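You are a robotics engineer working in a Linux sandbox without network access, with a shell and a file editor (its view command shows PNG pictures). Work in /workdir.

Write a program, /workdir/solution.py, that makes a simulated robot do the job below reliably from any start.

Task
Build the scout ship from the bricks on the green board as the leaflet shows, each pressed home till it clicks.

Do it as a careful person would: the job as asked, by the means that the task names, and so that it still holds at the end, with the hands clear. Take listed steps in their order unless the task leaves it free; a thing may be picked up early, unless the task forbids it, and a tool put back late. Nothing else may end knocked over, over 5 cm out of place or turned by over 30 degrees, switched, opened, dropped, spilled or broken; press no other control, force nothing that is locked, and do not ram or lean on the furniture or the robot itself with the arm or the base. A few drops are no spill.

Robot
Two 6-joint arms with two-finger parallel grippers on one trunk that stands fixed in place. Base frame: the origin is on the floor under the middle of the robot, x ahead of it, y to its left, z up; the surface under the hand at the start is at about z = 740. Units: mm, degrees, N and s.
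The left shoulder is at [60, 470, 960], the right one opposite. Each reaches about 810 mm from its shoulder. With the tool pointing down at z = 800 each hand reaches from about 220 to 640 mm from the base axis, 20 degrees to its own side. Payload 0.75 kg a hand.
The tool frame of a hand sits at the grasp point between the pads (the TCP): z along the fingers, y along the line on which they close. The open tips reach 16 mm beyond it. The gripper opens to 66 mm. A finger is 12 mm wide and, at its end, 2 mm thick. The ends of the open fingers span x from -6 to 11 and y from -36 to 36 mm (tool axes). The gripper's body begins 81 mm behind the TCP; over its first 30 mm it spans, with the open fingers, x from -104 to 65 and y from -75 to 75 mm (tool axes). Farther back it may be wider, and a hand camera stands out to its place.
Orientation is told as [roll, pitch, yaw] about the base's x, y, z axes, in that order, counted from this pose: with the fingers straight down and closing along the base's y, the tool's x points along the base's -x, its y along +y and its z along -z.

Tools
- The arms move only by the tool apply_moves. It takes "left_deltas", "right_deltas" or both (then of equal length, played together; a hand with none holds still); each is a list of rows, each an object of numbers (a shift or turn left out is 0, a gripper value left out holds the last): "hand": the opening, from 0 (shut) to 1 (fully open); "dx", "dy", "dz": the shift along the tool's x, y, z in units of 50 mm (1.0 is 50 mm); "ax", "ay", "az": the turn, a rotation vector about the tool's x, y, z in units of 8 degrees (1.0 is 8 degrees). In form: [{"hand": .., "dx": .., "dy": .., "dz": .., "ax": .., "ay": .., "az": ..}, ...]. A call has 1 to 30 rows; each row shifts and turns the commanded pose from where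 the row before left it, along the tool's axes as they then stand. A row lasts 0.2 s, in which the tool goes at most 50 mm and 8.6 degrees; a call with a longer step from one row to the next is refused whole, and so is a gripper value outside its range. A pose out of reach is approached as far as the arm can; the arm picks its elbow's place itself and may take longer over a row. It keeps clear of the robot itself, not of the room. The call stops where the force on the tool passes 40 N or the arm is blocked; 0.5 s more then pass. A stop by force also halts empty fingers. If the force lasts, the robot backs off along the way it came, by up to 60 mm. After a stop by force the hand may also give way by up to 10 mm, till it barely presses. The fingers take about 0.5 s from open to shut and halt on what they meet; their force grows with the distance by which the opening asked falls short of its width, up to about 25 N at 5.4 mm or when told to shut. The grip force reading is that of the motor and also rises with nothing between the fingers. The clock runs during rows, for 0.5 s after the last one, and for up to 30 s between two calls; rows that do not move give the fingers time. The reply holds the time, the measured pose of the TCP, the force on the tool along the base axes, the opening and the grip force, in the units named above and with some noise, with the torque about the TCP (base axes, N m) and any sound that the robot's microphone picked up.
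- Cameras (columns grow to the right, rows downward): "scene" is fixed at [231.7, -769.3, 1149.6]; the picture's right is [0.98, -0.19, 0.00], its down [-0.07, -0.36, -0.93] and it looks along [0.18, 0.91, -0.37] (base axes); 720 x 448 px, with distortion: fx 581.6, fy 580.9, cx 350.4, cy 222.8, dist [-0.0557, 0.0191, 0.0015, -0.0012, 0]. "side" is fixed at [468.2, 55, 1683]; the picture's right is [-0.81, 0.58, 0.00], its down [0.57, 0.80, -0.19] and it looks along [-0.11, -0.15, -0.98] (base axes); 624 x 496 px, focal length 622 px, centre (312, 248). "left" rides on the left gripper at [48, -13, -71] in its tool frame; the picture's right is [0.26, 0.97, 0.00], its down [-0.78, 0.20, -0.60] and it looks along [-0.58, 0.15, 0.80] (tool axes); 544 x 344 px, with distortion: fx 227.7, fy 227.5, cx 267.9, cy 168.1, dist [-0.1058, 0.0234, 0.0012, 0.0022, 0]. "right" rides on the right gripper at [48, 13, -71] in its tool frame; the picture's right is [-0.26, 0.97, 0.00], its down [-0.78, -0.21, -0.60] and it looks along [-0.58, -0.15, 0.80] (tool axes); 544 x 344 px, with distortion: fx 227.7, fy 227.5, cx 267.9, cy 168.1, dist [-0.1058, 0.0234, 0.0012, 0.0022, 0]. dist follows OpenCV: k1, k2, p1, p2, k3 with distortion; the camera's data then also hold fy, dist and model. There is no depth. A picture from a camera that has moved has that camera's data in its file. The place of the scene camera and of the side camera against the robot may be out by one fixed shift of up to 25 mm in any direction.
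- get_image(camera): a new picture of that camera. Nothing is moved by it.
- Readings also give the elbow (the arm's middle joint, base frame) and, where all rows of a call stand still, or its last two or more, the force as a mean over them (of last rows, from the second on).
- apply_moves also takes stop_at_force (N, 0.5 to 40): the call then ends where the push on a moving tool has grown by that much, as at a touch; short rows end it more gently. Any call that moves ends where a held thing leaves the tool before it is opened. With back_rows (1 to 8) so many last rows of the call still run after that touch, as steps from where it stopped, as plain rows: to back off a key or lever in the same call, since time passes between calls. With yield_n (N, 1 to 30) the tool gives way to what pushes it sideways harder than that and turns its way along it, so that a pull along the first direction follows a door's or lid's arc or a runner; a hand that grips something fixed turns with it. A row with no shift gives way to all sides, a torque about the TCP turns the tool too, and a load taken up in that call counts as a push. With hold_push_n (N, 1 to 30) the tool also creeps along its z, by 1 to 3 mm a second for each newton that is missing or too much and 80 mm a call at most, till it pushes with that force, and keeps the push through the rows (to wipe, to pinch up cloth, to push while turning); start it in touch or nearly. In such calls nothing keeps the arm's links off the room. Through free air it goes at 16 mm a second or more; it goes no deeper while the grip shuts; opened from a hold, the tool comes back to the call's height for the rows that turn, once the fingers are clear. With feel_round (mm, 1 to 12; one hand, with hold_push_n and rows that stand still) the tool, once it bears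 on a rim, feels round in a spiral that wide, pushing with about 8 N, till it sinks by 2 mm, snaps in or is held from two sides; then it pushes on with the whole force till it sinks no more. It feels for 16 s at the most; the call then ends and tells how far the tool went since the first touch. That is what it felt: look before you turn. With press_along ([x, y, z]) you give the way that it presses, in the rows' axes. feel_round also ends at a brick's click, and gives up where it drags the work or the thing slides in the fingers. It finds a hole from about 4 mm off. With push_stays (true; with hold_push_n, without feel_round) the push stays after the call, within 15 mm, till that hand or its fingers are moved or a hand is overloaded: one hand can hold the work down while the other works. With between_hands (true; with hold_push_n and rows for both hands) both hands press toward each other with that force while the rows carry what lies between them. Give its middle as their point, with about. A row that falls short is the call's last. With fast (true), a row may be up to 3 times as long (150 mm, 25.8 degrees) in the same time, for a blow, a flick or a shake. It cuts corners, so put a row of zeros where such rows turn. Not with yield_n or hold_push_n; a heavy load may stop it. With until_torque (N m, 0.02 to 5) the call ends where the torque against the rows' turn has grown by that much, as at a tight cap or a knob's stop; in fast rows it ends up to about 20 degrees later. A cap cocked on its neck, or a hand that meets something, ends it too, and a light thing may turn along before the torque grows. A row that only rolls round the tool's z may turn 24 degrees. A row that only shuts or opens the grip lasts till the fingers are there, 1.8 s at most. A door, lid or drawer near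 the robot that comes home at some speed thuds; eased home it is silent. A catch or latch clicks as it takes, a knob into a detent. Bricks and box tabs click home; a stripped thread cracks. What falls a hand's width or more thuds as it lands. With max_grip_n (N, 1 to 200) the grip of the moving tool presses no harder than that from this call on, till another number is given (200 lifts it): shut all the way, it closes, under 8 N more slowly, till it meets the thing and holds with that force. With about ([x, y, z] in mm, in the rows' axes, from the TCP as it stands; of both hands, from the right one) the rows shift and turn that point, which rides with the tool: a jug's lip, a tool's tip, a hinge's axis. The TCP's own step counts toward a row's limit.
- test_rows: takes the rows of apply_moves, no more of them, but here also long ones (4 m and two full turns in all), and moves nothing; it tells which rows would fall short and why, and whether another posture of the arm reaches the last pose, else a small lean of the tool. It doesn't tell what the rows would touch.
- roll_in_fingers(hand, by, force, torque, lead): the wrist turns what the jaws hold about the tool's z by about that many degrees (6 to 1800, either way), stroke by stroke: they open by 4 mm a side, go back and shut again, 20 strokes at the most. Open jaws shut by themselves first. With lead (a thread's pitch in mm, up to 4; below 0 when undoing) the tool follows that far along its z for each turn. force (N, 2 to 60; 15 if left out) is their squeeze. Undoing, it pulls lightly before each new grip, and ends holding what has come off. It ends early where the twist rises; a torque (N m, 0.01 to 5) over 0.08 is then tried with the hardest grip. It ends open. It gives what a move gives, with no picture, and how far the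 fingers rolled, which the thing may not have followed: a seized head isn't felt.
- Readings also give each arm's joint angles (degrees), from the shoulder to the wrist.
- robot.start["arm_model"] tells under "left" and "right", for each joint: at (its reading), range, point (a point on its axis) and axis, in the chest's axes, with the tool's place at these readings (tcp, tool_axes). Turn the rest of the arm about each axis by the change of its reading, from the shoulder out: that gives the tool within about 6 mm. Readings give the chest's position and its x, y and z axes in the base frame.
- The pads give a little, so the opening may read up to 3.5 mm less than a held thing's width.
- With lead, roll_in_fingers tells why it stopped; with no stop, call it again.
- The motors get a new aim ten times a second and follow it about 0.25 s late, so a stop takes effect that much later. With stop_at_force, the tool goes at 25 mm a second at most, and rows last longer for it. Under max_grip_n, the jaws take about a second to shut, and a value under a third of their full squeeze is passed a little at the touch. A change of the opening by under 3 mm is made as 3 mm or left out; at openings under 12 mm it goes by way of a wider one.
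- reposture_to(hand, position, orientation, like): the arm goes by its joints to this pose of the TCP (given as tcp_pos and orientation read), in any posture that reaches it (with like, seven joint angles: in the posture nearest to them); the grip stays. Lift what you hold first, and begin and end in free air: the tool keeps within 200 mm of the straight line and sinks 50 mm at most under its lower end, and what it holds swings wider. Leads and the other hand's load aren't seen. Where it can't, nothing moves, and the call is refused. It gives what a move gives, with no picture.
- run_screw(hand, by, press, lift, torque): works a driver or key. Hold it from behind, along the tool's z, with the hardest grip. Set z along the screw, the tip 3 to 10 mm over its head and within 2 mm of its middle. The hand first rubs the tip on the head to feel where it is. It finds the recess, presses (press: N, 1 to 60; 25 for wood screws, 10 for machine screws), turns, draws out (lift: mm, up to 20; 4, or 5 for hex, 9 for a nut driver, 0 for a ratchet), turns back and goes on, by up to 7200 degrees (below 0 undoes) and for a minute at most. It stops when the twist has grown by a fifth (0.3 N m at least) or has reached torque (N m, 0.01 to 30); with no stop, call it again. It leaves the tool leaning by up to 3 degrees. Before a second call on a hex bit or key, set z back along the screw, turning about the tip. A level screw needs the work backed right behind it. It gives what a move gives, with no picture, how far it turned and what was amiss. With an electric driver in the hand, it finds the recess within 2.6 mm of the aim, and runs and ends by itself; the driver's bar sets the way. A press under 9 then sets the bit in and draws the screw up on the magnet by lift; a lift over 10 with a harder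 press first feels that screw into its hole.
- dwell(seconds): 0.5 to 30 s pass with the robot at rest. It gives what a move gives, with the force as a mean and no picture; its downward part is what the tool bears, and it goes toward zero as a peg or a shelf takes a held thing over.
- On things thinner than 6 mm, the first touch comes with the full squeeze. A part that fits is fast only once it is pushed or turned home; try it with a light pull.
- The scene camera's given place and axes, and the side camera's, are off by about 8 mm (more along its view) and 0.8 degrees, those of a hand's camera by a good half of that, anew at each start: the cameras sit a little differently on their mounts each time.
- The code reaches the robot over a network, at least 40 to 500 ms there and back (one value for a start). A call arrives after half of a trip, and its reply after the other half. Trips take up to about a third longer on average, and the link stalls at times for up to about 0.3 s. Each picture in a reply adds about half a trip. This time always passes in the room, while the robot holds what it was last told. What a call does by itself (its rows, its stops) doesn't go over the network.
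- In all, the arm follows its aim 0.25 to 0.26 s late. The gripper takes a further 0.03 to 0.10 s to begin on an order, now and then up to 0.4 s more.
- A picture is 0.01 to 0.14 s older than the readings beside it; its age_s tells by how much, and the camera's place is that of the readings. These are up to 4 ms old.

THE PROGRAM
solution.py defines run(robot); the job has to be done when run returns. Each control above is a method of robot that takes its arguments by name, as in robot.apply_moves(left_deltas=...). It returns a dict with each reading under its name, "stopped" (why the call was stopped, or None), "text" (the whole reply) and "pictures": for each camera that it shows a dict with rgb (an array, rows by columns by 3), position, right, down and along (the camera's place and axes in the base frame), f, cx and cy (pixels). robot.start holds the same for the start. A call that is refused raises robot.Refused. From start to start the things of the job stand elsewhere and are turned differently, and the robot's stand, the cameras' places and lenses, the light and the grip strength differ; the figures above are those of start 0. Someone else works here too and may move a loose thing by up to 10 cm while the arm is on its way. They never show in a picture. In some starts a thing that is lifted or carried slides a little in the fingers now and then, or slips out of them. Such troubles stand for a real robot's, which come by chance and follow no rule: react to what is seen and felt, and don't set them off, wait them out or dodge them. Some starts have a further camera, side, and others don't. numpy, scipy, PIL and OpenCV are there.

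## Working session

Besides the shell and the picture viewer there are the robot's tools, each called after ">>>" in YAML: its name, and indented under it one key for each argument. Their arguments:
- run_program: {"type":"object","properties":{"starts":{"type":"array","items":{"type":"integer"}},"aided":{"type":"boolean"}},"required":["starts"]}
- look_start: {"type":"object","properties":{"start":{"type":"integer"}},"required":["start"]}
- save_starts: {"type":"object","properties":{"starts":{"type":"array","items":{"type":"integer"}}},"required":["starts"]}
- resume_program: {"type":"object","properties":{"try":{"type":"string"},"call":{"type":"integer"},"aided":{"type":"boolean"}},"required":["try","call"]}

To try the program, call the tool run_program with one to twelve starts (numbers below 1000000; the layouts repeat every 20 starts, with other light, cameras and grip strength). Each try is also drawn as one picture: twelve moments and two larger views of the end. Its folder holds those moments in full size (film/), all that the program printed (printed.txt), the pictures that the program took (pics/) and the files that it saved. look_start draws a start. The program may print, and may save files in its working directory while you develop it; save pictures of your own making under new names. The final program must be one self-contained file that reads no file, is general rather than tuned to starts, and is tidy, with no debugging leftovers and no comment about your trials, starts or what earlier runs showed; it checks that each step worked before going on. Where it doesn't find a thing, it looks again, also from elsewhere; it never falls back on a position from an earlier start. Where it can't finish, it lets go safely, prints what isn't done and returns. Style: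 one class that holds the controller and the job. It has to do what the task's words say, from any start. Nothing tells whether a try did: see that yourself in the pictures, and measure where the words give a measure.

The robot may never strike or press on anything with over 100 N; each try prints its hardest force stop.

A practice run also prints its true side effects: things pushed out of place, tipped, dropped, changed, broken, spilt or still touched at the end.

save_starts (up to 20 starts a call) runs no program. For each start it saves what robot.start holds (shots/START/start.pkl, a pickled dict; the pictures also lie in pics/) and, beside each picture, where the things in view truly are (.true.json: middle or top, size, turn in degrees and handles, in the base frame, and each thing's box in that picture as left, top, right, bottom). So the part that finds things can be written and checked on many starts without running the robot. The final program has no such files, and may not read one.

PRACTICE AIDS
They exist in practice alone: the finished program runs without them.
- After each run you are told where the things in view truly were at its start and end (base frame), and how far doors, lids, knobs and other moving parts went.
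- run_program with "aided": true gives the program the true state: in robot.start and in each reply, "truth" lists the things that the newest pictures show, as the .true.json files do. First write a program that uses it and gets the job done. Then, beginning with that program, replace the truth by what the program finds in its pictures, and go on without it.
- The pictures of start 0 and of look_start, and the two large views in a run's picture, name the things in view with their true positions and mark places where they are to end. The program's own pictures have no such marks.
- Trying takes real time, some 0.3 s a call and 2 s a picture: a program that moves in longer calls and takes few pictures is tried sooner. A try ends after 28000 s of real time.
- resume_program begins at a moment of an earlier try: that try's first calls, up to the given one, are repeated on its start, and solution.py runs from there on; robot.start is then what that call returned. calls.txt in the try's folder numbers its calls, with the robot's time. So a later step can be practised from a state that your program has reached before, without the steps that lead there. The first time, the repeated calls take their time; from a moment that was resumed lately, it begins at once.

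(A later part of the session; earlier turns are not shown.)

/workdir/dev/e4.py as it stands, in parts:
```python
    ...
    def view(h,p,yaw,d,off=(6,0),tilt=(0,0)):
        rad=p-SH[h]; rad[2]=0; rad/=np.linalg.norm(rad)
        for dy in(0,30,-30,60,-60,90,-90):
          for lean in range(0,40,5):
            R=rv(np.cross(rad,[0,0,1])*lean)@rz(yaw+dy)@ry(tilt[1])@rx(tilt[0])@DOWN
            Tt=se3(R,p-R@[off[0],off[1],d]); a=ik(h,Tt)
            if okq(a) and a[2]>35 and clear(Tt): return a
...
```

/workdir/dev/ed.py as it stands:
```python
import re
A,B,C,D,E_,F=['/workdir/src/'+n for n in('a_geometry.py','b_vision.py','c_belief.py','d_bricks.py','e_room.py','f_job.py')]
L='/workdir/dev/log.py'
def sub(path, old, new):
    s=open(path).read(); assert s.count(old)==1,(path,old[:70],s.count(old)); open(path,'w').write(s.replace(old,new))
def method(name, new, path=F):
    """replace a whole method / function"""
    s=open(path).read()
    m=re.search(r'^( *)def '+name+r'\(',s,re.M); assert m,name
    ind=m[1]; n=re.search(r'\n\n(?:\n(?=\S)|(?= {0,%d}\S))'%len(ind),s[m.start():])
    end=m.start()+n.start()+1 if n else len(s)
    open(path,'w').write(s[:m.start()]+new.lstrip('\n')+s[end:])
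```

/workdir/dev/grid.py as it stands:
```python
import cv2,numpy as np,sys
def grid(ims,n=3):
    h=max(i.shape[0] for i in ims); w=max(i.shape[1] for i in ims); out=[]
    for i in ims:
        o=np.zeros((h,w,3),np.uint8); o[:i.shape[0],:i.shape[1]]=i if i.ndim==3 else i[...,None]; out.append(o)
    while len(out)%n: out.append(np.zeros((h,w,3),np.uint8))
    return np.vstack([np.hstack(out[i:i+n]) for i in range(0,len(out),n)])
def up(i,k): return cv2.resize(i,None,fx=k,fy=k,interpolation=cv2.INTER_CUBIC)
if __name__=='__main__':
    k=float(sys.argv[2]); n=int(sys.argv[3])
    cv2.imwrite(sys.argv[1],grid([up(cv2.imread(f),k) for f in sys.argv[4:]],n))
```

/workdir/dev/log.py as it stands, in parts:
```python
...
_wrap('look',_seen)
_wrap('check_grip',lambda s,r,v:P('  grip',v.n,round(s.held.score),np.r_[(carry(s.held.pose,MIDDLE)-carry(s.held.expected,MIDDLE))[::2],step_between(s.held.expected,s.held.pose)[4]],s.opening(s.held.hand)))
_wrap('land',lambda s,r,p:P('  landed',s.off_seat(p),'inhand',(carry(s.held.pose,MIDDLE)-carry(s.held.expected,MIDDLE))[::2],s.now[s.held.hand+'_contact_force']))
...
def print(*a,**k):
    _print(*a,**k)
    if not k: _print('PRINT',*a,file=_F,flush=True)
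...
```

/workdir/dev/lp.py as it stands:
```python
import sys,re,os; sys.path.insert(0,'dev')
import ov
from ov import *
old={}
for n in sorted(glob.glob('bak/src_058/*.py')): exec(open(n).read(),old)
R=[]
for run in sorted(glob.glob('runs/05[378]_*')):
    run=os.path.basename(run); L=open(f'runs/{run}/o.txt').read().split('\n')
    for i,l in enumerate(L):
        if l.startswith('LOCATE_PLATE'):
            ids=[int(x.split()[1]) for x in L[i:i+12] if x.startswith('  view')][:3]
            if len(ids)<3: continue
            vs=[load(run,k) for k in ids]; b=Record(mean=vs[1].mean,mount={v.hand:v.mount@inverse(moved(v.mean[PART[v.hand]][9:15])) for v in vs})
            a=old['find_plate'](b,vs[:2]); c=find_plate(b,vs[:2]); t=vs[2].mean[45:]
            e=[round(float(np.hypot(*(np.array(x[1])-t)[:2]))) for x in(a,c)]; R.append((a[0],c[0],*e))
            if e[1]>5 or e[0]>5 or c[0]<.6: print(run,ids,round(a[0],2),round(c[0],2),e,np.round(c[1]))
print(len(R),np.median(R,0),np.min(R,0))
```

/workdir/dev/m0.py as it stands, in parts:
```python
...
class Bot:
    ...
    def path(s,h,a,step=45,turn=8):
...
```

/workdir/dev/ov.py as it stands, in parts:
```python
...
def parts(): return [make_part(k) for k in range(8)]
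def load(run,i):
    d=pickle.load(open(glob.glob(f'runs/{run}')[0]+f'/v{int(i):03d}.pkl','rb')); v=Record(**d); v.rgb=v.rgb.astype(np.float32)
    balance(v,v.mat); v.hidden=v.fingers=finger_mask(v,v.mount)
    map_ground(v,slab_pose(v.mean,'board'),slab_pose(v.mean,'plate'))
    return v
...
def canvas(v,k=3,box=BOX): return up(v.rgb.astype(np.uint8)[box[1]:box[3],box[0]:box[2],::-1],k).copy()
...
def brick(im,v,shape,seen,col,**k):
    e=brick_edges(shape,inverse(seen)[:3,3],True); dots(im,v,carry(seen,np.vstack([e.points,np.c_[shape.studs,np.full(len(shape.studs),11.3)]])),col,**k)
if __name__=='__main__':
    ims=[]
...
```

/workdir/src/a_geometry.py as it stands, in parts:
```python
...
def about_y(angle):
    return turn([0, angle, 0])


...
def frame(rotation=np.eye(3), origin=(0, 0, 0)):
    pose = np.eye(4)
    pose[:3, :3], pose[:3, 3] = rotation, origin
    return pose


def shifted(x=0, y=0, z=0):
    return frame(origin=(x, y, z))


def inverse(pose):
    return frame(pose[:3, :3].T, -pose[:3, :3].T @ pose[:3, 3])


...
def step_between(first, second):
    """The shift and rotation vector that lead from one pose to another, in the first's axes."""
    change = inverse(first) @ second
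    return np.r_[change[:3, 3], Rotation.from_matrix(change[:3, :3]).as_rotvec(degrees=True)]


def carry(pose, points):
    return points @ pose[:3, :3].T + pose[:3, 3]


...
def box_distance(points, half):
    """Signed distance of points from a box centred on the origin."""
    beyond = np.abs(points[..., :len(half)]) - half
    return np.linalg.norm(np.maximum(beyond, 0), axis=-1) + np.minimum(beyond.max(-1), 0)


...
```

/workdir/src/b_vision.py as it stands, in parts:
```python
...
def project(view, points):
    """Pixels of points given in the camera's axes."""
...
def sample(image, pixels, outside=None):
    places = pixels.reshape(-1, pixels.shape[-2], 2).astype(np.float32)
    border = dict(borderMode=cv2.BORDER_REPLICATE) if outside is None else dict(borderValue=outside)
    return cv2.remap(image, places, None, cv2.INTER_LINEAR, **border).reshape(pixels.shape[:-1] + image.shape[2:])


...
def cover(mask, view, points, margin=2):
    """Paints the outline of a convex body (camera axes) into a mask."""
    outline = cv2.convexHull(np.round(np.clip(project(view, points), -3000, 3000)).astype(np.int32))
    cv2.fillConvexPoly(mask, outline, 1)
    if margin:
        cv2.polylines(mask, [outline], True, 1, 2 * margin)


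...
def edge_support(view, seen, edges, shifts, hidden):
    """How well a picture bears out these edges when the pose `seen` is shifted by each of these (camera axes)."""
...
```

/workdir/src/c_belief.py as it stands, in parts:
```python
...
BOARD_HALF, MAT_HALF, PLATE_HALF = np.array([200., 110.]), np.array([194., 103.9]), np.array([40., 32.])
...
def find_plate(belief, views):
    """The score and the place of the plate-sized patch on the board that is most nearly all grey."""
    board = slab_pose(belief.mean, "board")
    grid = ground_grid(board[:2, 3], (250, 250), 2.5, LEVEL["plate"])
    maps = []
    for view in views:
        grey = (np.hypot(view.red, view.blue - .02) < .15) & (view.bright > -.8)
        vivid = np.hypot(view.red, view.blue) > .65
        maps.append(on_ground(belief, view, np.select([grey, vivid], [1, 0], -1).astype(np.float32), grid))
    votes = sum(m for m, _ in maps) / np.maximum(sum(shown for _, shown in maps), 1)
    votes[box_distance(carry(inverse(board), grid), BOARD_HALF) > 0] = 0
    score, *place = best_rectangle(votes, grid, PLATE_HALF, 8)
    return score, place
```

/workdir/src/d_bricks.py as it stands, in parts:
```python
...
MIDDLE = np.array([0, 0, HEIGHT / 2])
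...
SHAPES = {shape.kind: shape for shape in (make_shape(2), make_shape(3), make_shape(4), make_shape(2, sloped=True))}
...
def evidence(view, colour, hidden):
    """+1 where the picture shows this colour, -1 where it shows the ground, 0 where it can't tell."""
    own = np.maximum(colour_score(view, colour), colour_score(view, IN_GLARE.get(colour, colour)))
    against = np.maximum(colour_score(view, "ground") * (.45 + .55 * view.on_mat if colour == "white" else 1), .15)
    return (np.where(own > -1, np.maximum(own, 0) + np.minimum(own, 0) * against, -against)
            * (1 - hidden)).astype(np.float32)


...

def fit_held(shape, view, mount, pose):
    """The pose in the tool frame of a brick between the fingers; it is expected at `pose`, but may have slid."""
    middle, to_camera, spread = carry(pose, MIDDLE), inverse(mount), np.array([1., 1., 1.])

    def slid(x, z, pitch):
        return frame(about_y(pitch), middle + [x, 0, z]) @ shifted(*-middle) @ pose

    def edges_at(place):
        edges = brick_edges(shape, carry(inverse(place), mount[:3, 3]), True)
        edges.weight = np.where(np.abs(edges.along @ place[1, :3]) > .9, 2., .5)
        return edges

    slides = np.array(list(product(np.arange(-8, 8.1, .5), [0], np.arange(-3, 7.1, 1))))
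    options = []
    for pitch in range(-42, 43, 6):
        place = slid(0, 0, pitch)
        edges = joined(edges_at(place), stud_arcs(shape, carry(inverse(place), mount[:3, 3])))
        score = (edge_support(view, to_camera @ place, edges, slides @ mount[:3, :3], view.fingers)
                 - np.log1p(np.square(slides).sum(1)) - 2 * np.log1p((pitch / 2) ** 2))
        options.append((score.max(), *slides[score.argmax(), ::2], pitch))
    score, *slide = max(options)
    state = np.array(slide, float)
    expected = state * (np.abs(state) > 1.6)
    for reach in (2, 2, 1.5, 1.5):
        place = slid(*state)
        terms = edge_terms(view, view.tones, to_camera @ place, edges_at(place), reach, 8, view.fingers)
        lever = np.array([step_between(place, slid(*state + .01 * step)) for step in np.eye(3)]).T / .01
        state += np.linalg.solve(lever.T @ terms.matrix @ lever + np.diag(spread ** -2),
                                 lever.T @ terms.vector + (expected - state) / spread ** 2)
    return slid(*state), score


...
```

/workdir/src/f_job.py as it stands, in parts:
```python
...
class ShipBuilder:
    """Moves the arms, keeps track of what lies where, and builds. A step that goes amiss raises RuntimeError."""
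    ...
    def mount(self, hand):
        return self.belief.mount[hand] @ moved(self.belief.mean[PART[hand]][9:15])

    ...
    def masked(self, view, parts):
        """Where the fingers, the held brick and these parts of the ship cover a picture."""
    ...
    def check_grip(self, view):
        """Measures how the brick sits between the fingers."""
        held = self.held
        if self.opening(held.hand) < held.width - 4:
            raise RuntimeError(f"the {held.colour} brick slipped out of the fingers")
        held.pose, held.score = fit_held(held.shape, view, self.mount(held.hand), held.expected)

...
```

```bash
cd /workdir; python3 - <<'E'
import sys; sys.path.insert(0,'dev')
from ed import *
sub(C,'''    votes[box_distance(carry(inverse(board), grid), BOARD_HALF) > 0] = 0
''','''    on_board = carry(inverse(board), grid)
    votes[(on_board[..., 1] > BOARD_HALF[1]) | (box_distance(on_board, BOARD_HALF) > 36)] = 0
''')
E
python3 dev/lp.py; awk '/pushed t=438/,/pushed t=477/' runs/058_start186/o.txt | cut -c1-130 | grep -v "showing"
```

```text
053_start135 [63, 64, 65] 0.52 0.5 [180, 180] [345. -27. 141.]
053_start135 [101, 102, 103] 0.53 0.52 [2, 1] [371.  -8. 144.]
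053_start135 [122, 123, 124] 0.69 0.56 [0, 212] [371. -10. 147.]
053_start135 [138, 139, 140] 0.54 0.53 [1, 1] [371. -10. 147.]
058_start175 [51, 52, 53] 0.99 0.99 [225, 225] [424. -54. 141.]
61 [1.39 1.39 1.   1.  ] [0.52 0.5  0.   0.  ]
  pushed t=438 2.49 [-0.73  1.62  0.68] clicks 2
    fingers 25 25.0 z 787.09
  view 44 t=441 r {'b': (50, 51), 'p': (86, 86)} [428.51 -63.09 -90.25 377.76 -64.17  91.  ] 8
      seen [-4.41  1.53 24.68]
  spot [0.4 0.8]
    close goal z 758.14
      t=444 [-3.34  2.59  4.74] [-2.1, -2.9, 1.9] 25.0
      t=445 [-2.42  2.15  5.61] [-2.3, -2.6, 0.7] 25.0
      t=446 [-0.39  2.25  6.18] [-0.3, 0.6, -1.7] 25.0
      t=448 [ 1.98 -0.06  2.33] [-0.1, -0.8, 0.3] 25.0
      t=449 [-0.84  2.13 -4.68] [-3.2, -3.4, 0.5] 25.0
      t=450 [-0.82  1.8  -4.57] [-0.1, 0.4, -0.4] 25.0
    fingers 0 15.6 z 757.86
    fingers 0 14.8 z 758.31
  view 45 t=455 r {'b': (46, 47), 'p': (81, 81)} [428.48 -63.12 -90.25 377.82 -64.3   90.99] 7
  grip 45 25 [0.34 0.01 0.11] 14.8
  lifted True
  SNAP build_in 295
HOVER t=455
  view 46 t=457 r {'b': (47, 47), 'p': (76, 76)} [428.44 -63.12 -90.25 377.63 -64.66  90.98] 7
      seen [ 4.37 -0.95 30.1  -0.27  0.04 -0.07]
  grip 46 25 [ 0.18  0.01 -0.55] 14.8
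      t=460 [ 3.25 -0.12 15.08 -0.14 -0.13  0.43] [0.3, -0.1, 0.8] 14.8
  view 47 t=460 r {'b': (42, 43), 'p': (67, 67)} [428.42 -63.13 -90.24 377.81 -64.14  91.  ] 7
      seen [ 2.75  0.03 15.04 -0.11 -0.12  0.4 ]
  grip 47 26 [ 3.15  6.99 -0.07] 14.8
      t=462 [ 1.86  0.24  5.09 -0.    0.16  0.24] [-2.7, -3.3, 0.8] 14.8
LAND t=462
      t=463 [ 3.24  0.32  1.2   0.01 -0.28 -0.3 ] [-0.6, 1.7, 1.1] 14.8
      t=465 [ 2.11 -0.4  -1.01 -0.19  0.01 -0.13] [0.6, 0.4, 0.9] 14.8
      t=466 [ 1.74 -0.23 -3.41 -0.18 -0.   -0.21] [1.4, 0.6, 1.6] 14.8
  landed [-0.44 -0.21 -0.08] inhand [4.86 3.4 ] [1.4, 0.6, 1.6]
  slid t=466 [-0.8  0.7] [-0.44 -0.21 -0.08] [1.4, 0.6, 1.6]
      t=468 [-1.52  1.43 -2.54  0.05 -0.2  -0.13] [0.1, 0.9, 12.7] 14.8
      t=469 [-1.47  1.36 -2.67  0.06 -0.3  -0.12] [2.3, 3.7, 18.2] 14.8
      t=471 [-1.46  1.46 -2.77  0.06 -0.3  -0.12] [2.5, 3.8, 19.4] 14.8
      t=472 [-1.52  1.43 -2.85  0.06 -0.2  -0.03] [0.3, 1.4, 23.7] 14.8
      t=474 [-1.69  1.35 -3.23  0.15 -0.09 -0.02] [0.6, 1.2, 25.5] 14.8
      t=476 [-1.79  1.36 -3.74  0.15 -0.09 -0.02] [1.9, 3.6, 27.5] 14.8
      t=477 [-2.74  1.55 -3.01  0.53  0.25  0.1 ] [-1.5, -2.1, 3.3] 14.8
  pushed t=477 3.65 [-2.74  1.55 -3.01  0.53  0.25  0.1 ] clicks 2
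```

```bash
cd /workdir; cat > dev/gs.py <<'E'
import glob,re,numpy as np,pickle
out=[];n=0
for f in sorted(glob.glob('runs/04[678]_*/o.txt')+glob.glob('runs/05[378]_*/o.txt')):
    seq=[];col=''
    for l in list(open(f))+['=====']:
        if l.startswith(('  landed','LET_GO','=====','RECOVER')):
            if any(max(abs(s[2][0]),abs(s[2][1]))>2 or abs(s[2][2])>6 for s in seq):
                print(f[5:-6],col,' '.join(f"{s[0]}:{s[1]}({s[2][0]:.0f},{s[2][1]:.0f},{s[2][2]:.0f})" for s in seq),'|',l.split('inhand')[1].split(']')[0] if 'inhand' in l else l[:6])
            seq=[]
        if l.startswith('===== '): col=l.split()[1]
        if l.startswith('  grip'): seq.append((int(l.split()[1]),int(l.split()[2]),np.array(re.findall(r'\[([^\]]*)\]',l)[0].split(),float))); n+=1
print(n)
E
python3 dev/gs.py | cut -c1-170; python3 dev/ov.py 058_start186 45 46 47
```

```text
046_start63 white 30:31(3,-1,-0) 31:31(3,-1,-0) 32:36(3,-1,-0) |  [2.4  0.21
046_start66 blue 58:22(-4,-0,0) 59:23(-4,-0,-0) 60:22(-4,-0,-0) |  [-4.28 -0.19
046_start68 black 89:20(-0,2,0) 90:20(0,1,0) | LET_GO
046_start70 black 82:23(3,7,-0) 83:21(8,7,-0) 84:26(7,7,0) |  [8.83 3.43
046_start74 blue 61:23(0,1,-0) 62:22(-0,2,0) | LET_GO
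046_start75 yellow 34:30(-2,3,0) 35:29(-1,0,0) 36:29(-1,0,0) |  [-1.06  0.99
046_start76 white 67:29(-0,1,-0) 68:30(0,3,-0) | LET_GO
046_start77 blue 53:27(0,1,0) 54:32(-0,5,0) | LET_GO
046_start77 white 63:25(3,0,0) 64:22(3,1,-0) 65:27(2,1,-0) |  [1.94 2.09
046_start77 red 83:32(-0,1,1) 84:31(-1,4,1) | LET_GO
046_start79 white 28:26(7,-0,0) 29:25(8,-1,-0) 30:28(7,-1,-1) |  [7.09 0.31
047_start103 blue 60:32(-2,-0,-0) 61:34(-2,-0,-0) | LET_GO
047_start110 yellow 25:26(-2,1,0) 26:23(-2,0,0) | LET_GO
047_start110 black 100:31(-1,-2,0) 101:31(-1,-2,0) 102:33(-1,-2,1) |  [-0.62 -2.52
047_start115 orange 65:33(-2,-0,-1) 66:33(-2,-0,-1) 67:32(-2,-0,-1) |  [-2.08 -0.16
047_start115 blue 77:24(2,0,-1) 78:30(2,-0,1) 79:30(2,-0,1) |  [ 2.75 -1.38
047_start84 white 20:27(-3,5,-0) 21:39(-7,7,-0) 22:42(-7,7,-0) | LET_GO
047_start84 yellow 55:28(-2,-0,0) 56:29(-2,0,0) | LET_GO
047_start84 black 110:20(0,0,-0) 111:22(1,1,-12) 112:22(1,1,-18) |  [0.88 0.11
047_start91 orange 65:22(-0,0,6) 66:21(-1,-0,-0) | LET_GO
047_start92 white 24:21(1,1,7) 25:20(1,1,6) | LET_GO
047_start92 red 83:33(4,2,1) 84:31(5,-0,0) 85:33(4,1,1) |  [ 5.48 -1.66
047_start98 blue 78:24(-3,-2,0) | RECOVE
047_start98 blue 79:15(4,7,0) 80:16(4,7,0) | LET_GO
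047_start98 blue 86:19(-0,2,-0) 87:21(0,1,-0) | LET_GO
048_start121 white 17:34(0,-0,0) 18:31(6,7,0) 19:36(6,7,0) | LET_GO
048_start122 orange 92:30(6,0,0) | LET_GO
048_start122 orange 99:29(3,1,-0) | LET_GO
048_start122 orange 106:27(8,0,0) | LET_GO
048_start122 orange 113:30(8,2,-1) | LET_GO
048_start123 white 104:21(1,3,-0) 105:18(0,-0,0) | LET_GO
048_start126 black 80:27(4,-3,-0) 81:27(5,-3,-0) | LET_GO
048_start128 white 42:28(-0,-4,-0) | RECOVE
048_start128 white 43:32(-0,-4,0) | LET_GO
048_start128 white 47:29(3,-4,0) | RECOVE
048_start128 white 48:30(3,-4,1) | LET_GO
048_start128 white 55:32(2,-3,-0) | RECOVE
048_start128 white 56:31(2,-3,-0) | LET_GO
048_start128 white 91:30(3,-3,-0) | RECOVE
048_start128 white 92:31(3,-3,-0) | LET_GO
048_start129 orange 37:28(-3,0,-0) 38:27(-3,0,0) | LET_GO
048_start129 blue 58:17(-3,-2,-0) | LET_GO
048_start82 yellow 37:20(-1,1,6) 38:20(0,0,5) | LET_GO
053_start131 blue 67:22(-1,1,-5) 68:26(-3,3,-5) | LET_GO
053_start132 yellow 36:20(2,0,0) 37:23(1,2,0) | LET_GO
053_start133 white 19:20(2,0,0) | RECOVE
053_start133 white 27:32(-1,7,-0) 28:28(-1,7,-0) | LET_GO
053_start133 red 118:32(-3,1,-0) 119:31(-2,-0,0) 120:31(-2,-0,0) |  [-2.46  0.34
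053_start134 yellow 38:24(-4,3,-0) 39:26(-4,3,-0) | LET_GO
053_start134 blue 67:23(1,0,-0) 68:21(1,2,-0) | LET_GO
053_start135 yellow 27:30(-0,0,-0) 28:28(-1,6,-0) | LET_GO
053_start135 orange 56:27(-5,0,-1) 57:27(-5,0,-0) 58:26(-5,1,-1) |  [-4.8  -0.66
053_start135 orange 81:28(-1,-3,-7) | RECOVE
053_start135 orange 82:26(-2,-2,-7) | LET_GO
053_start135 orange 115:27(0,-3,-1) | RECOVE
053_start135 orange 116:27(0,-3,-1) | LET_GO
053_start136 orange 56:24(-4,-0,-0) 57:24(-5,0,-1) 58:29(-0,-0,-0) |  [-0.27  0.01
053_start137 blue 66:29(-3,7,0) 67:31(-3,7,0) | LET_GO
053_start138 white 70:18(0,-1,1) 71:16(5,0,-0) 72:15(0,-1,-0) |  [ 0.03 -0.96
053_start140 yellow 24:19(4,5,-0) 25:20(0,6,-0) 26:20(0,5,-0) | LET_GO
053_start140 orange 37:28(2,-0,-0) 38:29(2,-0,-0) 39:30(2,-0,1) |  [ 2.7  -0.78
053_start140 blue 61:19(0,0,-19) | LET_GO
057_start144 white 19:34(0,-0,-0) 20:31(-1,3,-0) | LET_GO
057_start144 black 88:27(-1,-2,-1) 89:25(6,7,-0) 90:29(8,4,-1) |  [ 9.55 -0.18
057_start149 red 103:30(-1,-2,-0) | RECOVE
057_start149 red 104:29(-1,-2,-0) | LET_GO
057_start159 red 90:29(-1,-2,0) 91:33(-1,-3,-0) 92:34(-1,-3,-0) |  [-0.96 -3.14
057_start179 blue 58:27(3,-1,-1) 59:26(3,-1,0) 60:26(3,-1,1) |  [ 2.82 -0.83
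057_start179 white 65:16(1,0,0) 66:16(3,-3,0) | LET_GO
058_start142 yellow 34:18(0,1,11) 35:18(0,1,11) | LET_GO
058_start175 blue 63:31(-0,1,0) 64:28(0,2,-0) | LET_GO
058_start181 white 17:35(-2,3,0) 18:32(-0,0,0) | LET_GO
058_start181 white 71:26(0,-1,-0) 72:8(0,-1,-0) 73:4(8,0,0) |  [ 8.67 -0.51
058_start182 blue 62:27(2,-1,-0) 63:32(2,-0,-1) | LET_GO
058_start183 white 89:21(1,-0,-0) 90:24(1,2,-0) 91:24(1,2,0) |  [0.47 3.26
058_start184 white 30:33(-3,8,-0) 31:36(-3,7,-0) | LET_GO
058_start184 white 104:31(-2,2,-0) 105:36(-1,1,-0) | LET_GO
058_start185 yellow 92:29(-0,0,-1) 93:31(-0,2,-0) 94:32(0,2,-0) |  [0.54 1.78
058_start186 orange 45:25(0,0,0) 46:25(0,0,-1) 47:26(3,7,-0) |  [4.86 3.4 
058_start186 orange 53:28(1,0,0) 54:27(1,0,0) 55:28(4,7,1) |  [5.84 3.41
058_start186 black 107:26(-1,-3,-1) 108:25(-2,-1,-1) | LET_GO
058_start186 red 119:31(3,-0,-1) 120:27(2,2,0) 121:27(3,-0,-0) |  [2.17 0.87
058_start188 black 86:21(-1,2,-0) 87:21(0,0,-0) | LET_GO
2339
```

View /workdir/view/a.png

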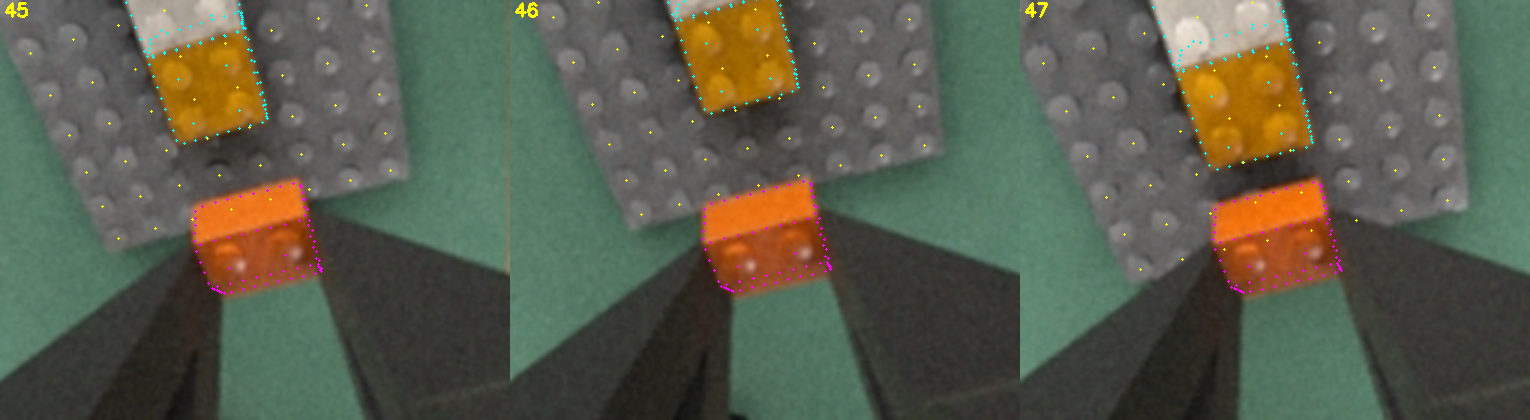

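```bash
cd /workdir; python3 - <<'E'
import sys; sys.path.insert(0,'dev')
from ed import *
sub(D,'''def fit_held(shape, view, mount, pose):
    """The pose in the tool frame of a brick between the fingers; it is expected at `pose`, but may have slid."""
    middle, to_camera, spread = carry(pose, MIDDLE), inverse(mount), np.array([1., 1., 1.])
''','''def fit_held(shape, colour, view, mount, pose):
    """The pose in the tool frame of a brick between the fingers; it is expected at `pose`, but may have slid."""
    middle, to_camera, proof = carry(pose, MIDDLE), inverse(mount), evidence(view, colour, view.fingers)
''')
sub(D,'''        score = (edge_support(view, to_camera @ place, edges, slides @ mount[:3, :3], view.fingers)
                 - np.log1p''','''        body = project(view, carry(to_camera, carry(place, MIDDLE + .8 * (shape.points - MIDDLE)) + slides[:, None]))
        score = (edge_support(view, to_camera @ place, edges, slides @ mount[:3, :3], view.fingers)
                 + 25 * sample(proof, body).mean(1)
                 - np.log1p''')
sub(D,'''    score, *slide = max(options)
    state = np.array(slide, float)
''','''    state = np.array(max(options)[1:], float)
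''')
sub(D,'''np.diag(spread ** -2),
                                 lever.T @ terms.vector + (expected - state) / spread ** 2)
    return slid(*state), score''','''np.eye(3), lever.T @ terms.vector + expected - state)
    return slid(*state)''')
sub(F,'held.pose, held.score = fit_held(held.shape, view,','held.pose = fit_held(held.shape, held.colour, view,')
sub(L,"round(s.held.score),","0,")
E
grep -n "\.score" src/f_job.py | head; cat > dev/gh.py <<'E'
import sys,re,os; sys.path.insert(0,'dev')
from ov import *
from multiprocessing import Pool
def cases(run):
    out=[];first=None
    for l in open(f'runs/{run}/o.txt'):
        if l.startswith('    close goal'): first=None
        if l.startswith('  grip'):
            i=int(l.split()[1]); first=i if first is None else first
            out.append((run,i,first,np.array(re.findall(r'\[([^\]]*)\]',l)[0].split(),float)))
    return out
def one(c):
    run,i,first,old=c; v=load(run,i); e=load(run,first).held[2] if first!=i else v.held[2]
    p=fit_held(SHAPES[v.held[1]],v.held[0],v,v.mount,e)
    return c,np.r_[(carry(p,MIDDLE)-carry(e,MIDDLE))[::2],step_between(e,p)[4]],p,e
if __name__=='__main__':
    cs=[c for r in sorted(glob.glob('runs/05[378]_*')) for c in cases(os.path.basename(r))]
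    R=Pool(2).map(one,cs); ims=[]
    for (run,i,first,old),new,p,e in R:
        if np.abs((new-old)/[1,1,4]).max()>1:
            v=load(run,i); print(run,i,v.held[0],old,new); box=(210,85,330,185); im=canvas(v,2,box); sh=SHAPES[v.held[1]]
            m=carry(e,MIDDLE); o=frame(about_y(old[2]),m+[old[0],0,old[1]])@shifted(*-m)@e
            raw=im.copy(); b=im.copy(); brick(im,v,sh,inverse(v.mount)@o,(255,0,255),k=2,box=box); brick(b,v,sh,inverse(v.mount)@p,(0,255,0),k=2,box=box)
            cv2.putText(im,f'{run[-3:]} {i}',(4,16),0,.6,(0,255,255),2); ims.append(np.hstack([im,b]))
    print(len(R),len(ims)); cv2.imwrite('view/a.png',grid(ims[:28],4))
E
export OMP_NUM_THREADS=1 OPENBLAS_NUM_THREADS=1; time python3 dev/gh.py
```

```text
438:        best = max(fits, key=lambda fit: fit.score)
440:        if best.score < (90 if brick.colour == "white" else 37) or max(areas.values()) > 2.5 * areas[brick.colour]:
443:        brick.odds = best.score - max((fit.score for fit in fits if fit.shape is not best.shape), default=-np.inf)
445:        return best.score - max((fit.score for fit in fits if fit.shape is not best.shape
053_start132 36 yellow [2.1  0.34 0.22] [ 2.71  0.72 11.89]
053_start132 37 yellow [1.33 1.63 0.32] [ 0.45  2.08 -6.  ]
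053_start133 28 white [-0.93  6.69 -0.  ] [-0.42  1.65 -0.  ]
053_start134 38 yellow [-4.32  3.25 -0.  ] [-2.75  0.44 -0.  ]
053_start134 39 yellow [-4.33  3.38 -0.  ] [-2.54  0.32 -0.  ]
053_start134 52 orange [-0.09 -0.35  0.36] [ 1.4   3.46 -0.17]
053_start134 67 blue [ 0.69  0.43 -0.15] [-2.56  7.09  0.16]
053_start134 68 blue [ 0.51  2.43 -0.13] [ 1.39  0.88 -0.1 ]
053_start135 27 yellow [-0.37  0.16 -0.01] [-1.42  2.78  0.32]
053_start135 99 orange [-0.7  -0.25 -0.82] [-0.03 -2.12 -1.29]
053_start135 115 orange [ 0.38 -2.72 -0.58] [-0.54 -0.15  0.31]
053_start135 116 orange [ 0.36 -2.68 -0.64] [-0.55 -0.14  0.27]
053_start136 57 orange [-4.6   0.25 -0.77] [-5.31  1.57 -0.9 ]
053_start136 86 white [-0.91 -0.14  0.  ] [-4.72  6.12  0.  ]
053_start136 87 white [-0.68 -0.72  0.  ] [-7.95  3.75  0.  ]
053_start137 43 yellow [-0.46  0.25  0.29] [-1.46  2.82  0.45]
053_start137 44 yellow [-0.2  -0.24  0.92] [-0.67  0.85  0.78]
053_start137 45 yellow [-0.14 -0.35  0.91] [-0.65  0.94  0.77]
053_start137 103 black [-0.27 -0.65 -0.05] [  3.86   4.35 -18.14]
053_start138 71 white [ 4.78  0.09 -0.43] [ 0.01  0.06 -0.27]
053_start138 72 white [ 0.21 -1.33 -0.42] [ 7.98  6.02 -0.33]
053_start140 24 yellow [ 3.89  4.79 -0.  ] [-0.03  6.37  0.  ]
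053_start140 61 blue [  0.04   0.18 -18.54] [-3.84  7.28 -0.04]
053_start141 17 white [-0.05  0.04 -0.  ] [-7.37  7.09 -0.  ]
053_start141 18 white [-0.15  0.49 -0.  ] [-7.4   7.05 -0.  ]
057_start144 88 black [-1.28 -2.39 -0.66] [-2.36 -0.13 -0.21]
057_start144 89 black [ 6.23  7.23 -0.41] [-2.39 -0.19 -0.05]
057_start144 90 black [ 8.07  3.53 -0.57] [-2.38 -0.28 -0.14]
057_start148 25 yellow [-1.53 -0.18  0.08] [-0.62 -2.93  0.01]
057_start149 103 red [-0.7  -2.32 -0.18] [-2.15 -0.4  -0.21]
057_start149 104 red [-0.9  -2.13 -0.3 ] [-2.16 -0.44 -0.35]
057_start149 109 red [-1.38 -0.23 -0.29] [-0.46 -1.27 -0.06]
057_start175 28 yellow [-0.23  0.29  0.48] [-0.96  2.04  0.75]
057_start175 32 yellow [-0.63  0.68  0.45] [-1.83  3.55  0.54]
057_start179 65 white [0.66 0.39 0.  ] [-0.99  2.3   0.  ]
057_start179 66 white [ 2.55 -2.69  0.  ] [ 1.6 -0.4  0. ]
058_start142 34 yellow [ 0.11  1.43 11.01] [-0.53  1.07 -0.17]
058_start142 35 yellow [ 0.25  1.38 11.02] [-0.36  0.92 -0.15]
058_start148 72 white [ 0.07 -0.21  0.03] [ 0.98 -1.67  0.83]
058_start175 27 yellow [-0.4   0.47 -0.46] [-1.18  2.29 -0.1 ]
058_start175 28 yellow [-0.25  0.2  -0.12] [-1.06  2.12  0.27]
058_start175 64 blue [ 0.13  2.02 -0.37] [-1.41  4.52  0.07]
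058_start180 46 blue [ 0.46 -0.13  0.21] [ 1.42  1.87 12.  ]
058_start181 17 white [-1.77  2.83  0.  ] [-2.46  4.34 -0.  ]
058_start181 18 white [-0.18  0.25  0.  ] [-7.5   7.04  0.  ]
058_start181 73 white [8.36 0.3  0.04] [ 0.17 -1.16 -0.07]
058_start181 81 white [ 0.27 -0.79 -0.04] [ 8.21  1.74 -0.57]
058_start183 60 blue [-0.19 -0.32  0.25] [ 2.62  1.71 -1.17]
058_start183 65 blue [ 0.67 -0.03  0.28] [ 1.54  2.13 12.1 ]
058_start183 71 blue [0.37 0.66 0.27] [-0.16  2.17  0.04]
058_start183 72 blue [0.5  0.77 0.1 ] [-0.07  2.13  0.02]
058_start184 30 white [-3.11  8.   -0.  ] [-0.22  1.21 -0.  ]
058_start184 55 yellow [-0.29  0.27  0.53] [-0.88  1.8   0.08]
058_start185 92 yellow [-0.27  0.45 -0.52] [-2.21  4.93  0.03]
058_start186 47 orange [ 3.15  6.99 -0.07] [0.62 0.03 0.58]
058_start186 55 orange [4.2  7.03 0.61] [1.33 0.47 0.19]
058_start186 107 black [-0.81 -2.68 -0.97] [-1.82 -0.58 -0.4 ]
058_start186 119 red [ 2.69 -0.04 -0.52] [ 1.87  1.98 -0.02]
058_start186 121 red [ 2.66 -0.1  -0.1 ] [1.86 1.84 0.23]
058_start188 86 black [-0.79  2.22 -0.  ] [-0.04  0.63 -0.  ]
058_start188 87 black [ 0.09  0.45 -0.  ] [-0.59  2.06 -0.  ]
1175 61
real	2m45.603s
user	5m7.058s
sys	0m10.532s
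```

View /workdir/view/a.png

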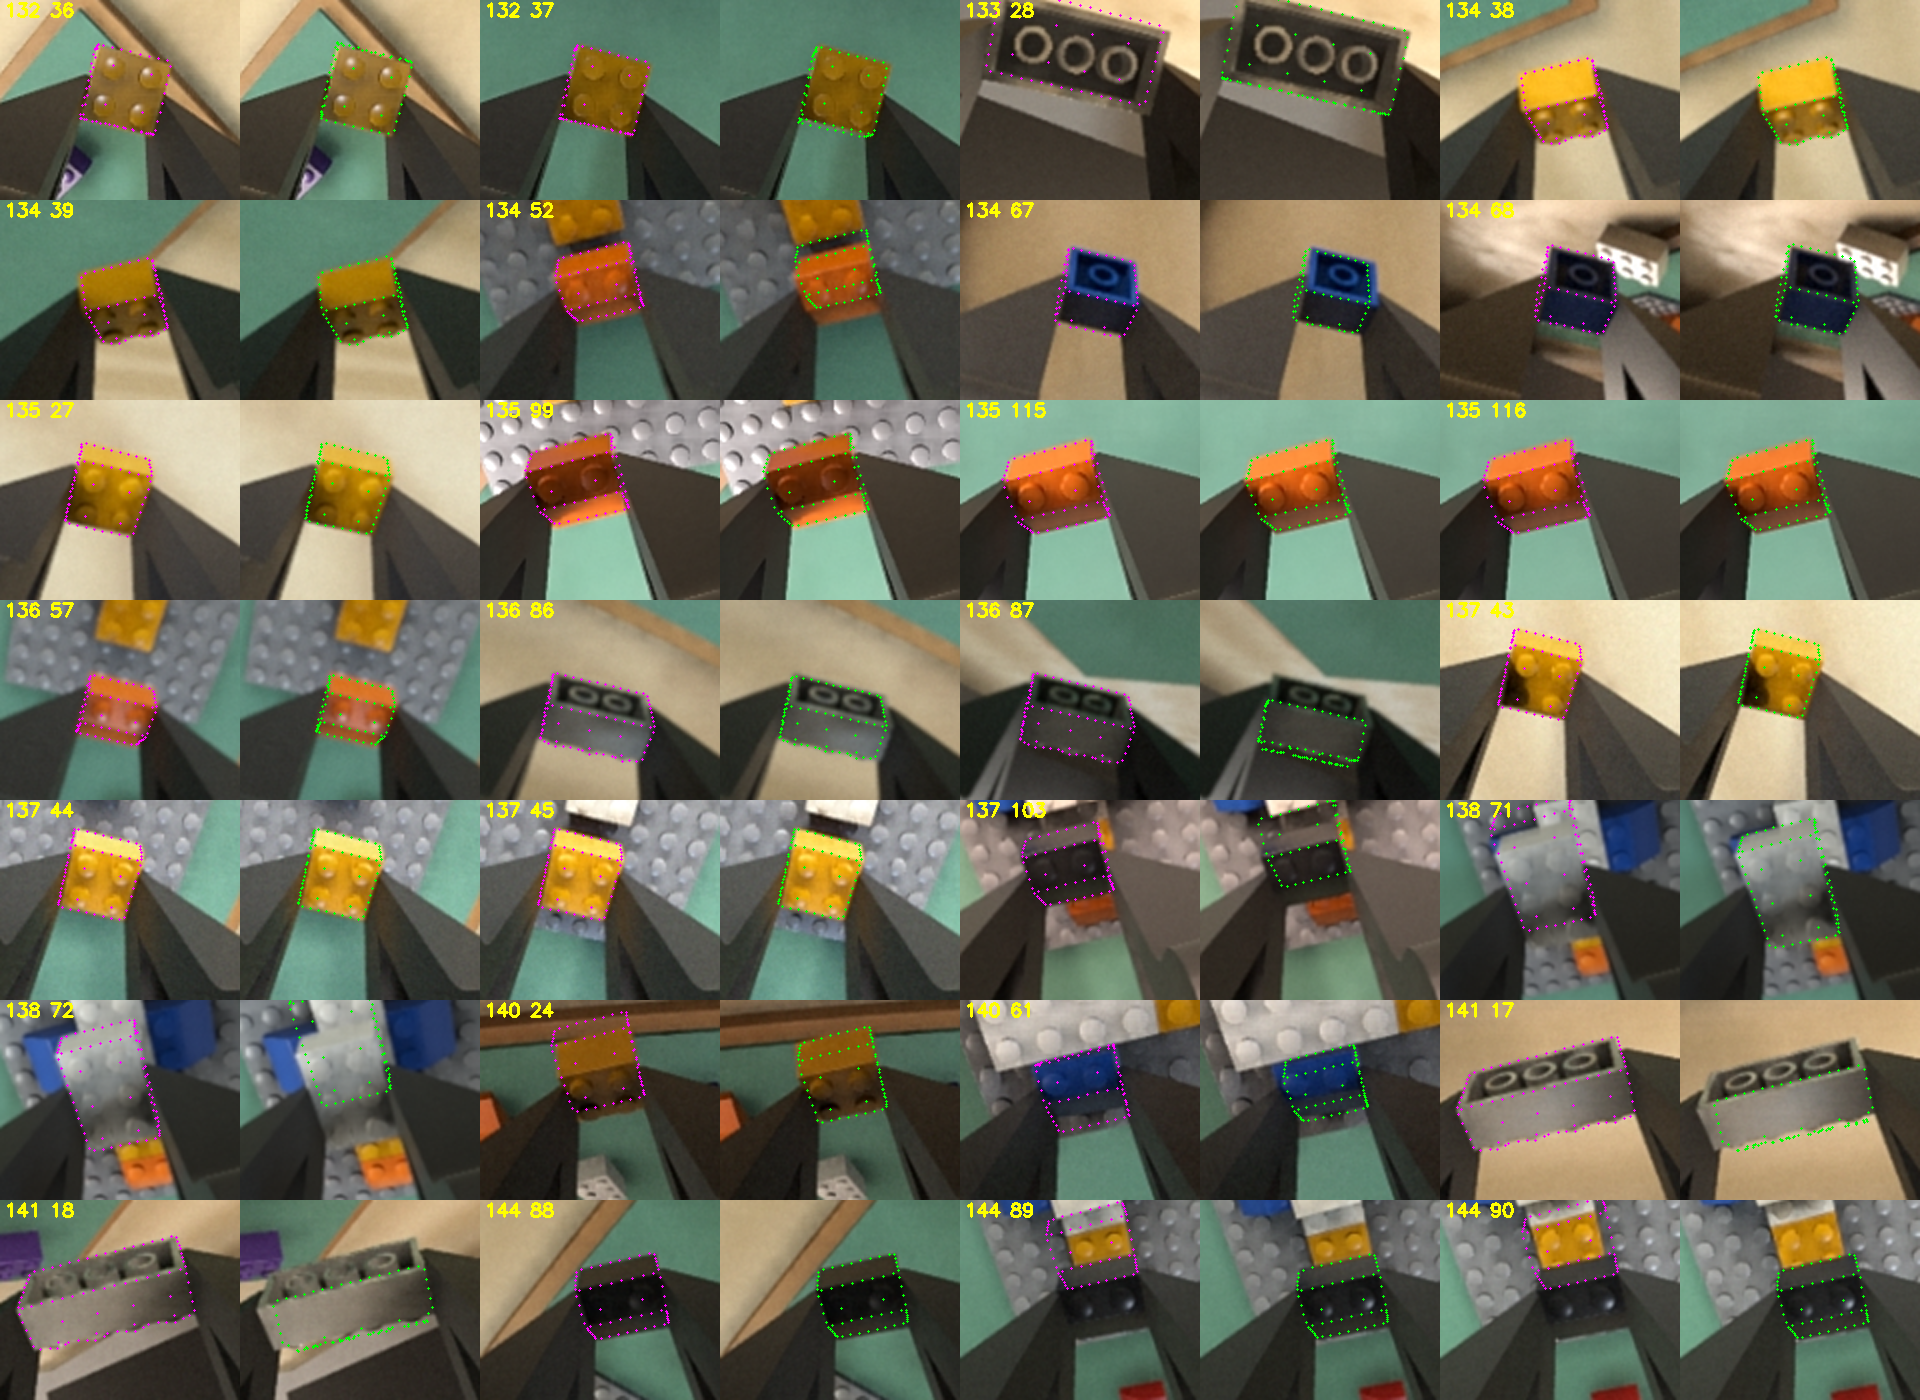

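```bash
cd /workdir; python3 - <<'E'
import sys; sys.path.insert(0,'dev')
from ed import *
sub(D,'def fit_held(shape, colour, view,','def fit_held(shape, view,')
sub(D,'''    middle, to_camera, proof = carry(pose, MIDDLE), inverse(mount), evidence(view, colour, view.fingers)
''','''    middle, to_camera = carry(pose, MIDDLE), inverse(mount)
    misleading = view.fingers + view.hidden - view.handful
''')
sub(D,'''        body = project(view, carry(to_camera, carry(place, MIDDLE + .8 * (shape.points - MIDDLE)) + slides[:, None]))
''','')
sub(D,'''slides @ mount[:3, :3], view.fingers)
                 + 25 * sample(proof, body).mean(1)
''','''slides @ mount[:3, :3], misleading)
''')
sub(D,'reach, 8, view.fingers)','reach, 8, misleading)')
sub(F,'fit_held(held.shape, held.colour, view,','fit_held(held.shape, view,')
sub('dev/gh.py','''    p=fit_held(SHAPES[v.held[1]],v.held[0],v,v.mount,e)''','''    s=ShipBuilder.__new__(ShipBuilder); s.belief=Record(mean=v.mean); v.handful=v.fingers.copy(); cover(v.handful,v,carry(inverse(v.mount)@v.held[2],SHAPES[v.held[1]].hull),5); v.hidden=s.masked(v,parts()[:v.built])
    p=fit_held(SHAPES[v.held[1]],v,v.mount,e)''')
sub('dev/gh.py',"glob.glob('runs/05[378]_*')","glob.glob('runs/05[378]_*')+glob.glob('runs/046_start70')")
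E
sed -n '/^def fit_held/,/^def seat_offset/p' src/d_bricks.py; export OMP_NUM_THREADS=1 OPENBLAS_NUM_THREADS=1; time python3 dev/gh.py
```

```text
def fit_held(shape, view, mount, pose):
    """The pose in the tool frame of a brick between the fingers; it is expected at `pose`, but may have slid."""
    middle, to_camera = carry(pose, MIDDLE), inverse(mount)
    misleading = view.fingers + view.hidden - view.handful

    def slid(x, z, pitch):
        return frame(about_y(pitch), middle + [x, 0, z]) @ shifted(*-middle) @ pose

    def edges_at(place):
        edges = brick_edges(shape, carry(inverse(place), mount[:3, 3]), True)
        edges.weight = np.where(np.abs(edges.along @ place[1, :3]) > .9, 2., .5)
        return edges

    slides = np.array(list(product(np.arange(-8, 8.1, .5), [0], np.arange(-3, 7.1, 1))))
    options = []
    for pitch in range(-42, 43, 6):
        place = slid(0, 0, pitch)
        edges = joined(edges_at(place), stud_arcs(shape, carry(inverse(place), mount[:3, 3])))
        score = (edge_support(view, to_camera @ place, edges, slides @ mount[:3, :3], misleading)
                 - np.log1p(np.square(slides).sum(1)) - 2 * np.log1p((pitch / 2) ** 2))
        options.append((score.max(), *slides[score.argmax(), ::2], pitch))
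    state = np.array(max(options)[1:], float)
    expected = state * (np.abs(state) > 1.6)
    for reach in (2, 2, 1.5, 1.5):
        place = slid(*state)
        terms = edge_terms(view, view.tones, to_camera @ place, edges_at(place), reach, 8, misleading)
        lever = np.array([step_between(place, slid(*state + .01 * step)) for step in np.eye(3)]).T / .01
        state += np.linalg.solve(lever.T @ terms.matrix @ lever + np.eye(3), lever.T @ terms.vector + expected - state)
    return slid(*state)


def seat_offset(view, plate, part, ship):
046_start70 82 black [ 3.36  7.12 -0.11] [-8.06 -1.92 -0.19]
046_start70 83 black [ 8.09  7.25 -0.25] [-8.02 -1.93 -0.16]
053_start131 68 blue [-2.76  3.15 -5.36] [-1.5  -0.09 -5.22]
053_start132 36 yellow [2.1  0.34 0.22] [ 0.77  2.   -5.8 ]
053_start132 37 yellow [1.33 1.63 0.32] [ 0.45  2.08 -6.  ]
053_start133 28 white [-0.93  6.69 -0.  ] [-2.19  7.15 -0.  ]
053_start134 38 yellow [-4.32  3.25 -0.  ] [-2.75  0.44 -0.  ]
053_start134 39 yellow [-4.33  3.38 -0.  ] [-2.54  0.32 -0.  ]
053_start134 68 blue [ 0.51  2.43 -0.13] [ 1.39  0.88 -0.1 ]
053_start136 58 orange [-0.08 -0.33 -0.07] [-4.58  0.03 -0.6 ]
053_start137 43 yellow [-0.46  0.25  0.29] [-1.17  2.14  0.44]
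053_start138 71 white [ 4.78  0.09 -0.43] [ 0.01  0.06 -0.27]
053_start138 72 white [ 0.21 -1.33 -0.42] [ 2.97  0.09 -0.25]
053_start140 24 yellow [ 3.89  4.79 -0.  ] [3.47 5.79 0.  ]
053_start140 25 yellow [ 0.11  5.67 -0.  ] [0.38 4.17 0.  ]
053_start141 18 white [-0.15  0.49 -0.  ] [-7.4   7.05 -0.  ]
053_start141 52 blue [ 0.01 -0.57  0.18] [ 0.44 -1.73 -0.21]
053_start141 53 blue [-0.08 -0.29  0.32] [ 0.53 -1.96 -0.08]
057_start144 20 white [-1.42  2.54 -0.  ] [ 0.19 -0.26 -0.  ]
057_start144 89 black [ 6.23  7.23 -0.41] [-1.17 -2.93 -0.32]
057_start175 28 yellow [-0.23  0.29  0.48] [-0.96  2.04  0.75]
057_start175 32 yellow [-0.63  0.68  0.45] [-1.19  2.12  0.63]
058_start148 72 white [ 0.07 -0.21  0.03] [ 0.98 -1.67  0.83]
058_start175 27 yellow [-0.4   0.47 -0.46] [-1.18  2.29 -0.1 ]
058_start175 28 yellow [-0.25  0.2  -0.12] [-1.06  2.12  0.27]
058_start181 73 white [8.36 0.3  0.04] [ 0.17 -1.16 -0.07]
058_start183 71 blue [0.37 0.66 0.27] [-0.16  2.17  0.04]
058_start183 72 blue [0.5  0.77 0.1 ] [-0.07  2.13  0.02]
058_start185 93 yellow [-0.12  2.43 -0.47] [0.74 0.86 0.05]
058_start185 94 yellow [ 0.42  2.   -0.25] [ 1.25  0.32 -0.34]
058_start186 47 orange [ 3.15  6.99 -0.07] [0.62 0.03 0.58]
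058_start186 55 orange [4.2  7.03 0.61] [1.33 0.47 0.18]
058_start186 83 blue [-0.64  0.26  0.23] [-1.47  1.95 -0.27]
058_start186 119 red [ 2.69 -0.04 -0.52] [ 1.87  1.98 -0.02]
058_start186 121 red [ 2.66 -0.1  -0.1 ] [1.86 1.84 0.23]
058_start188 86 black [-0.79  2.22 -0.  ] [-0.04  0.63 -0.  ]
1209 36
real	3m0.945s
user	5m39.528s
sys	0m12.061s
```

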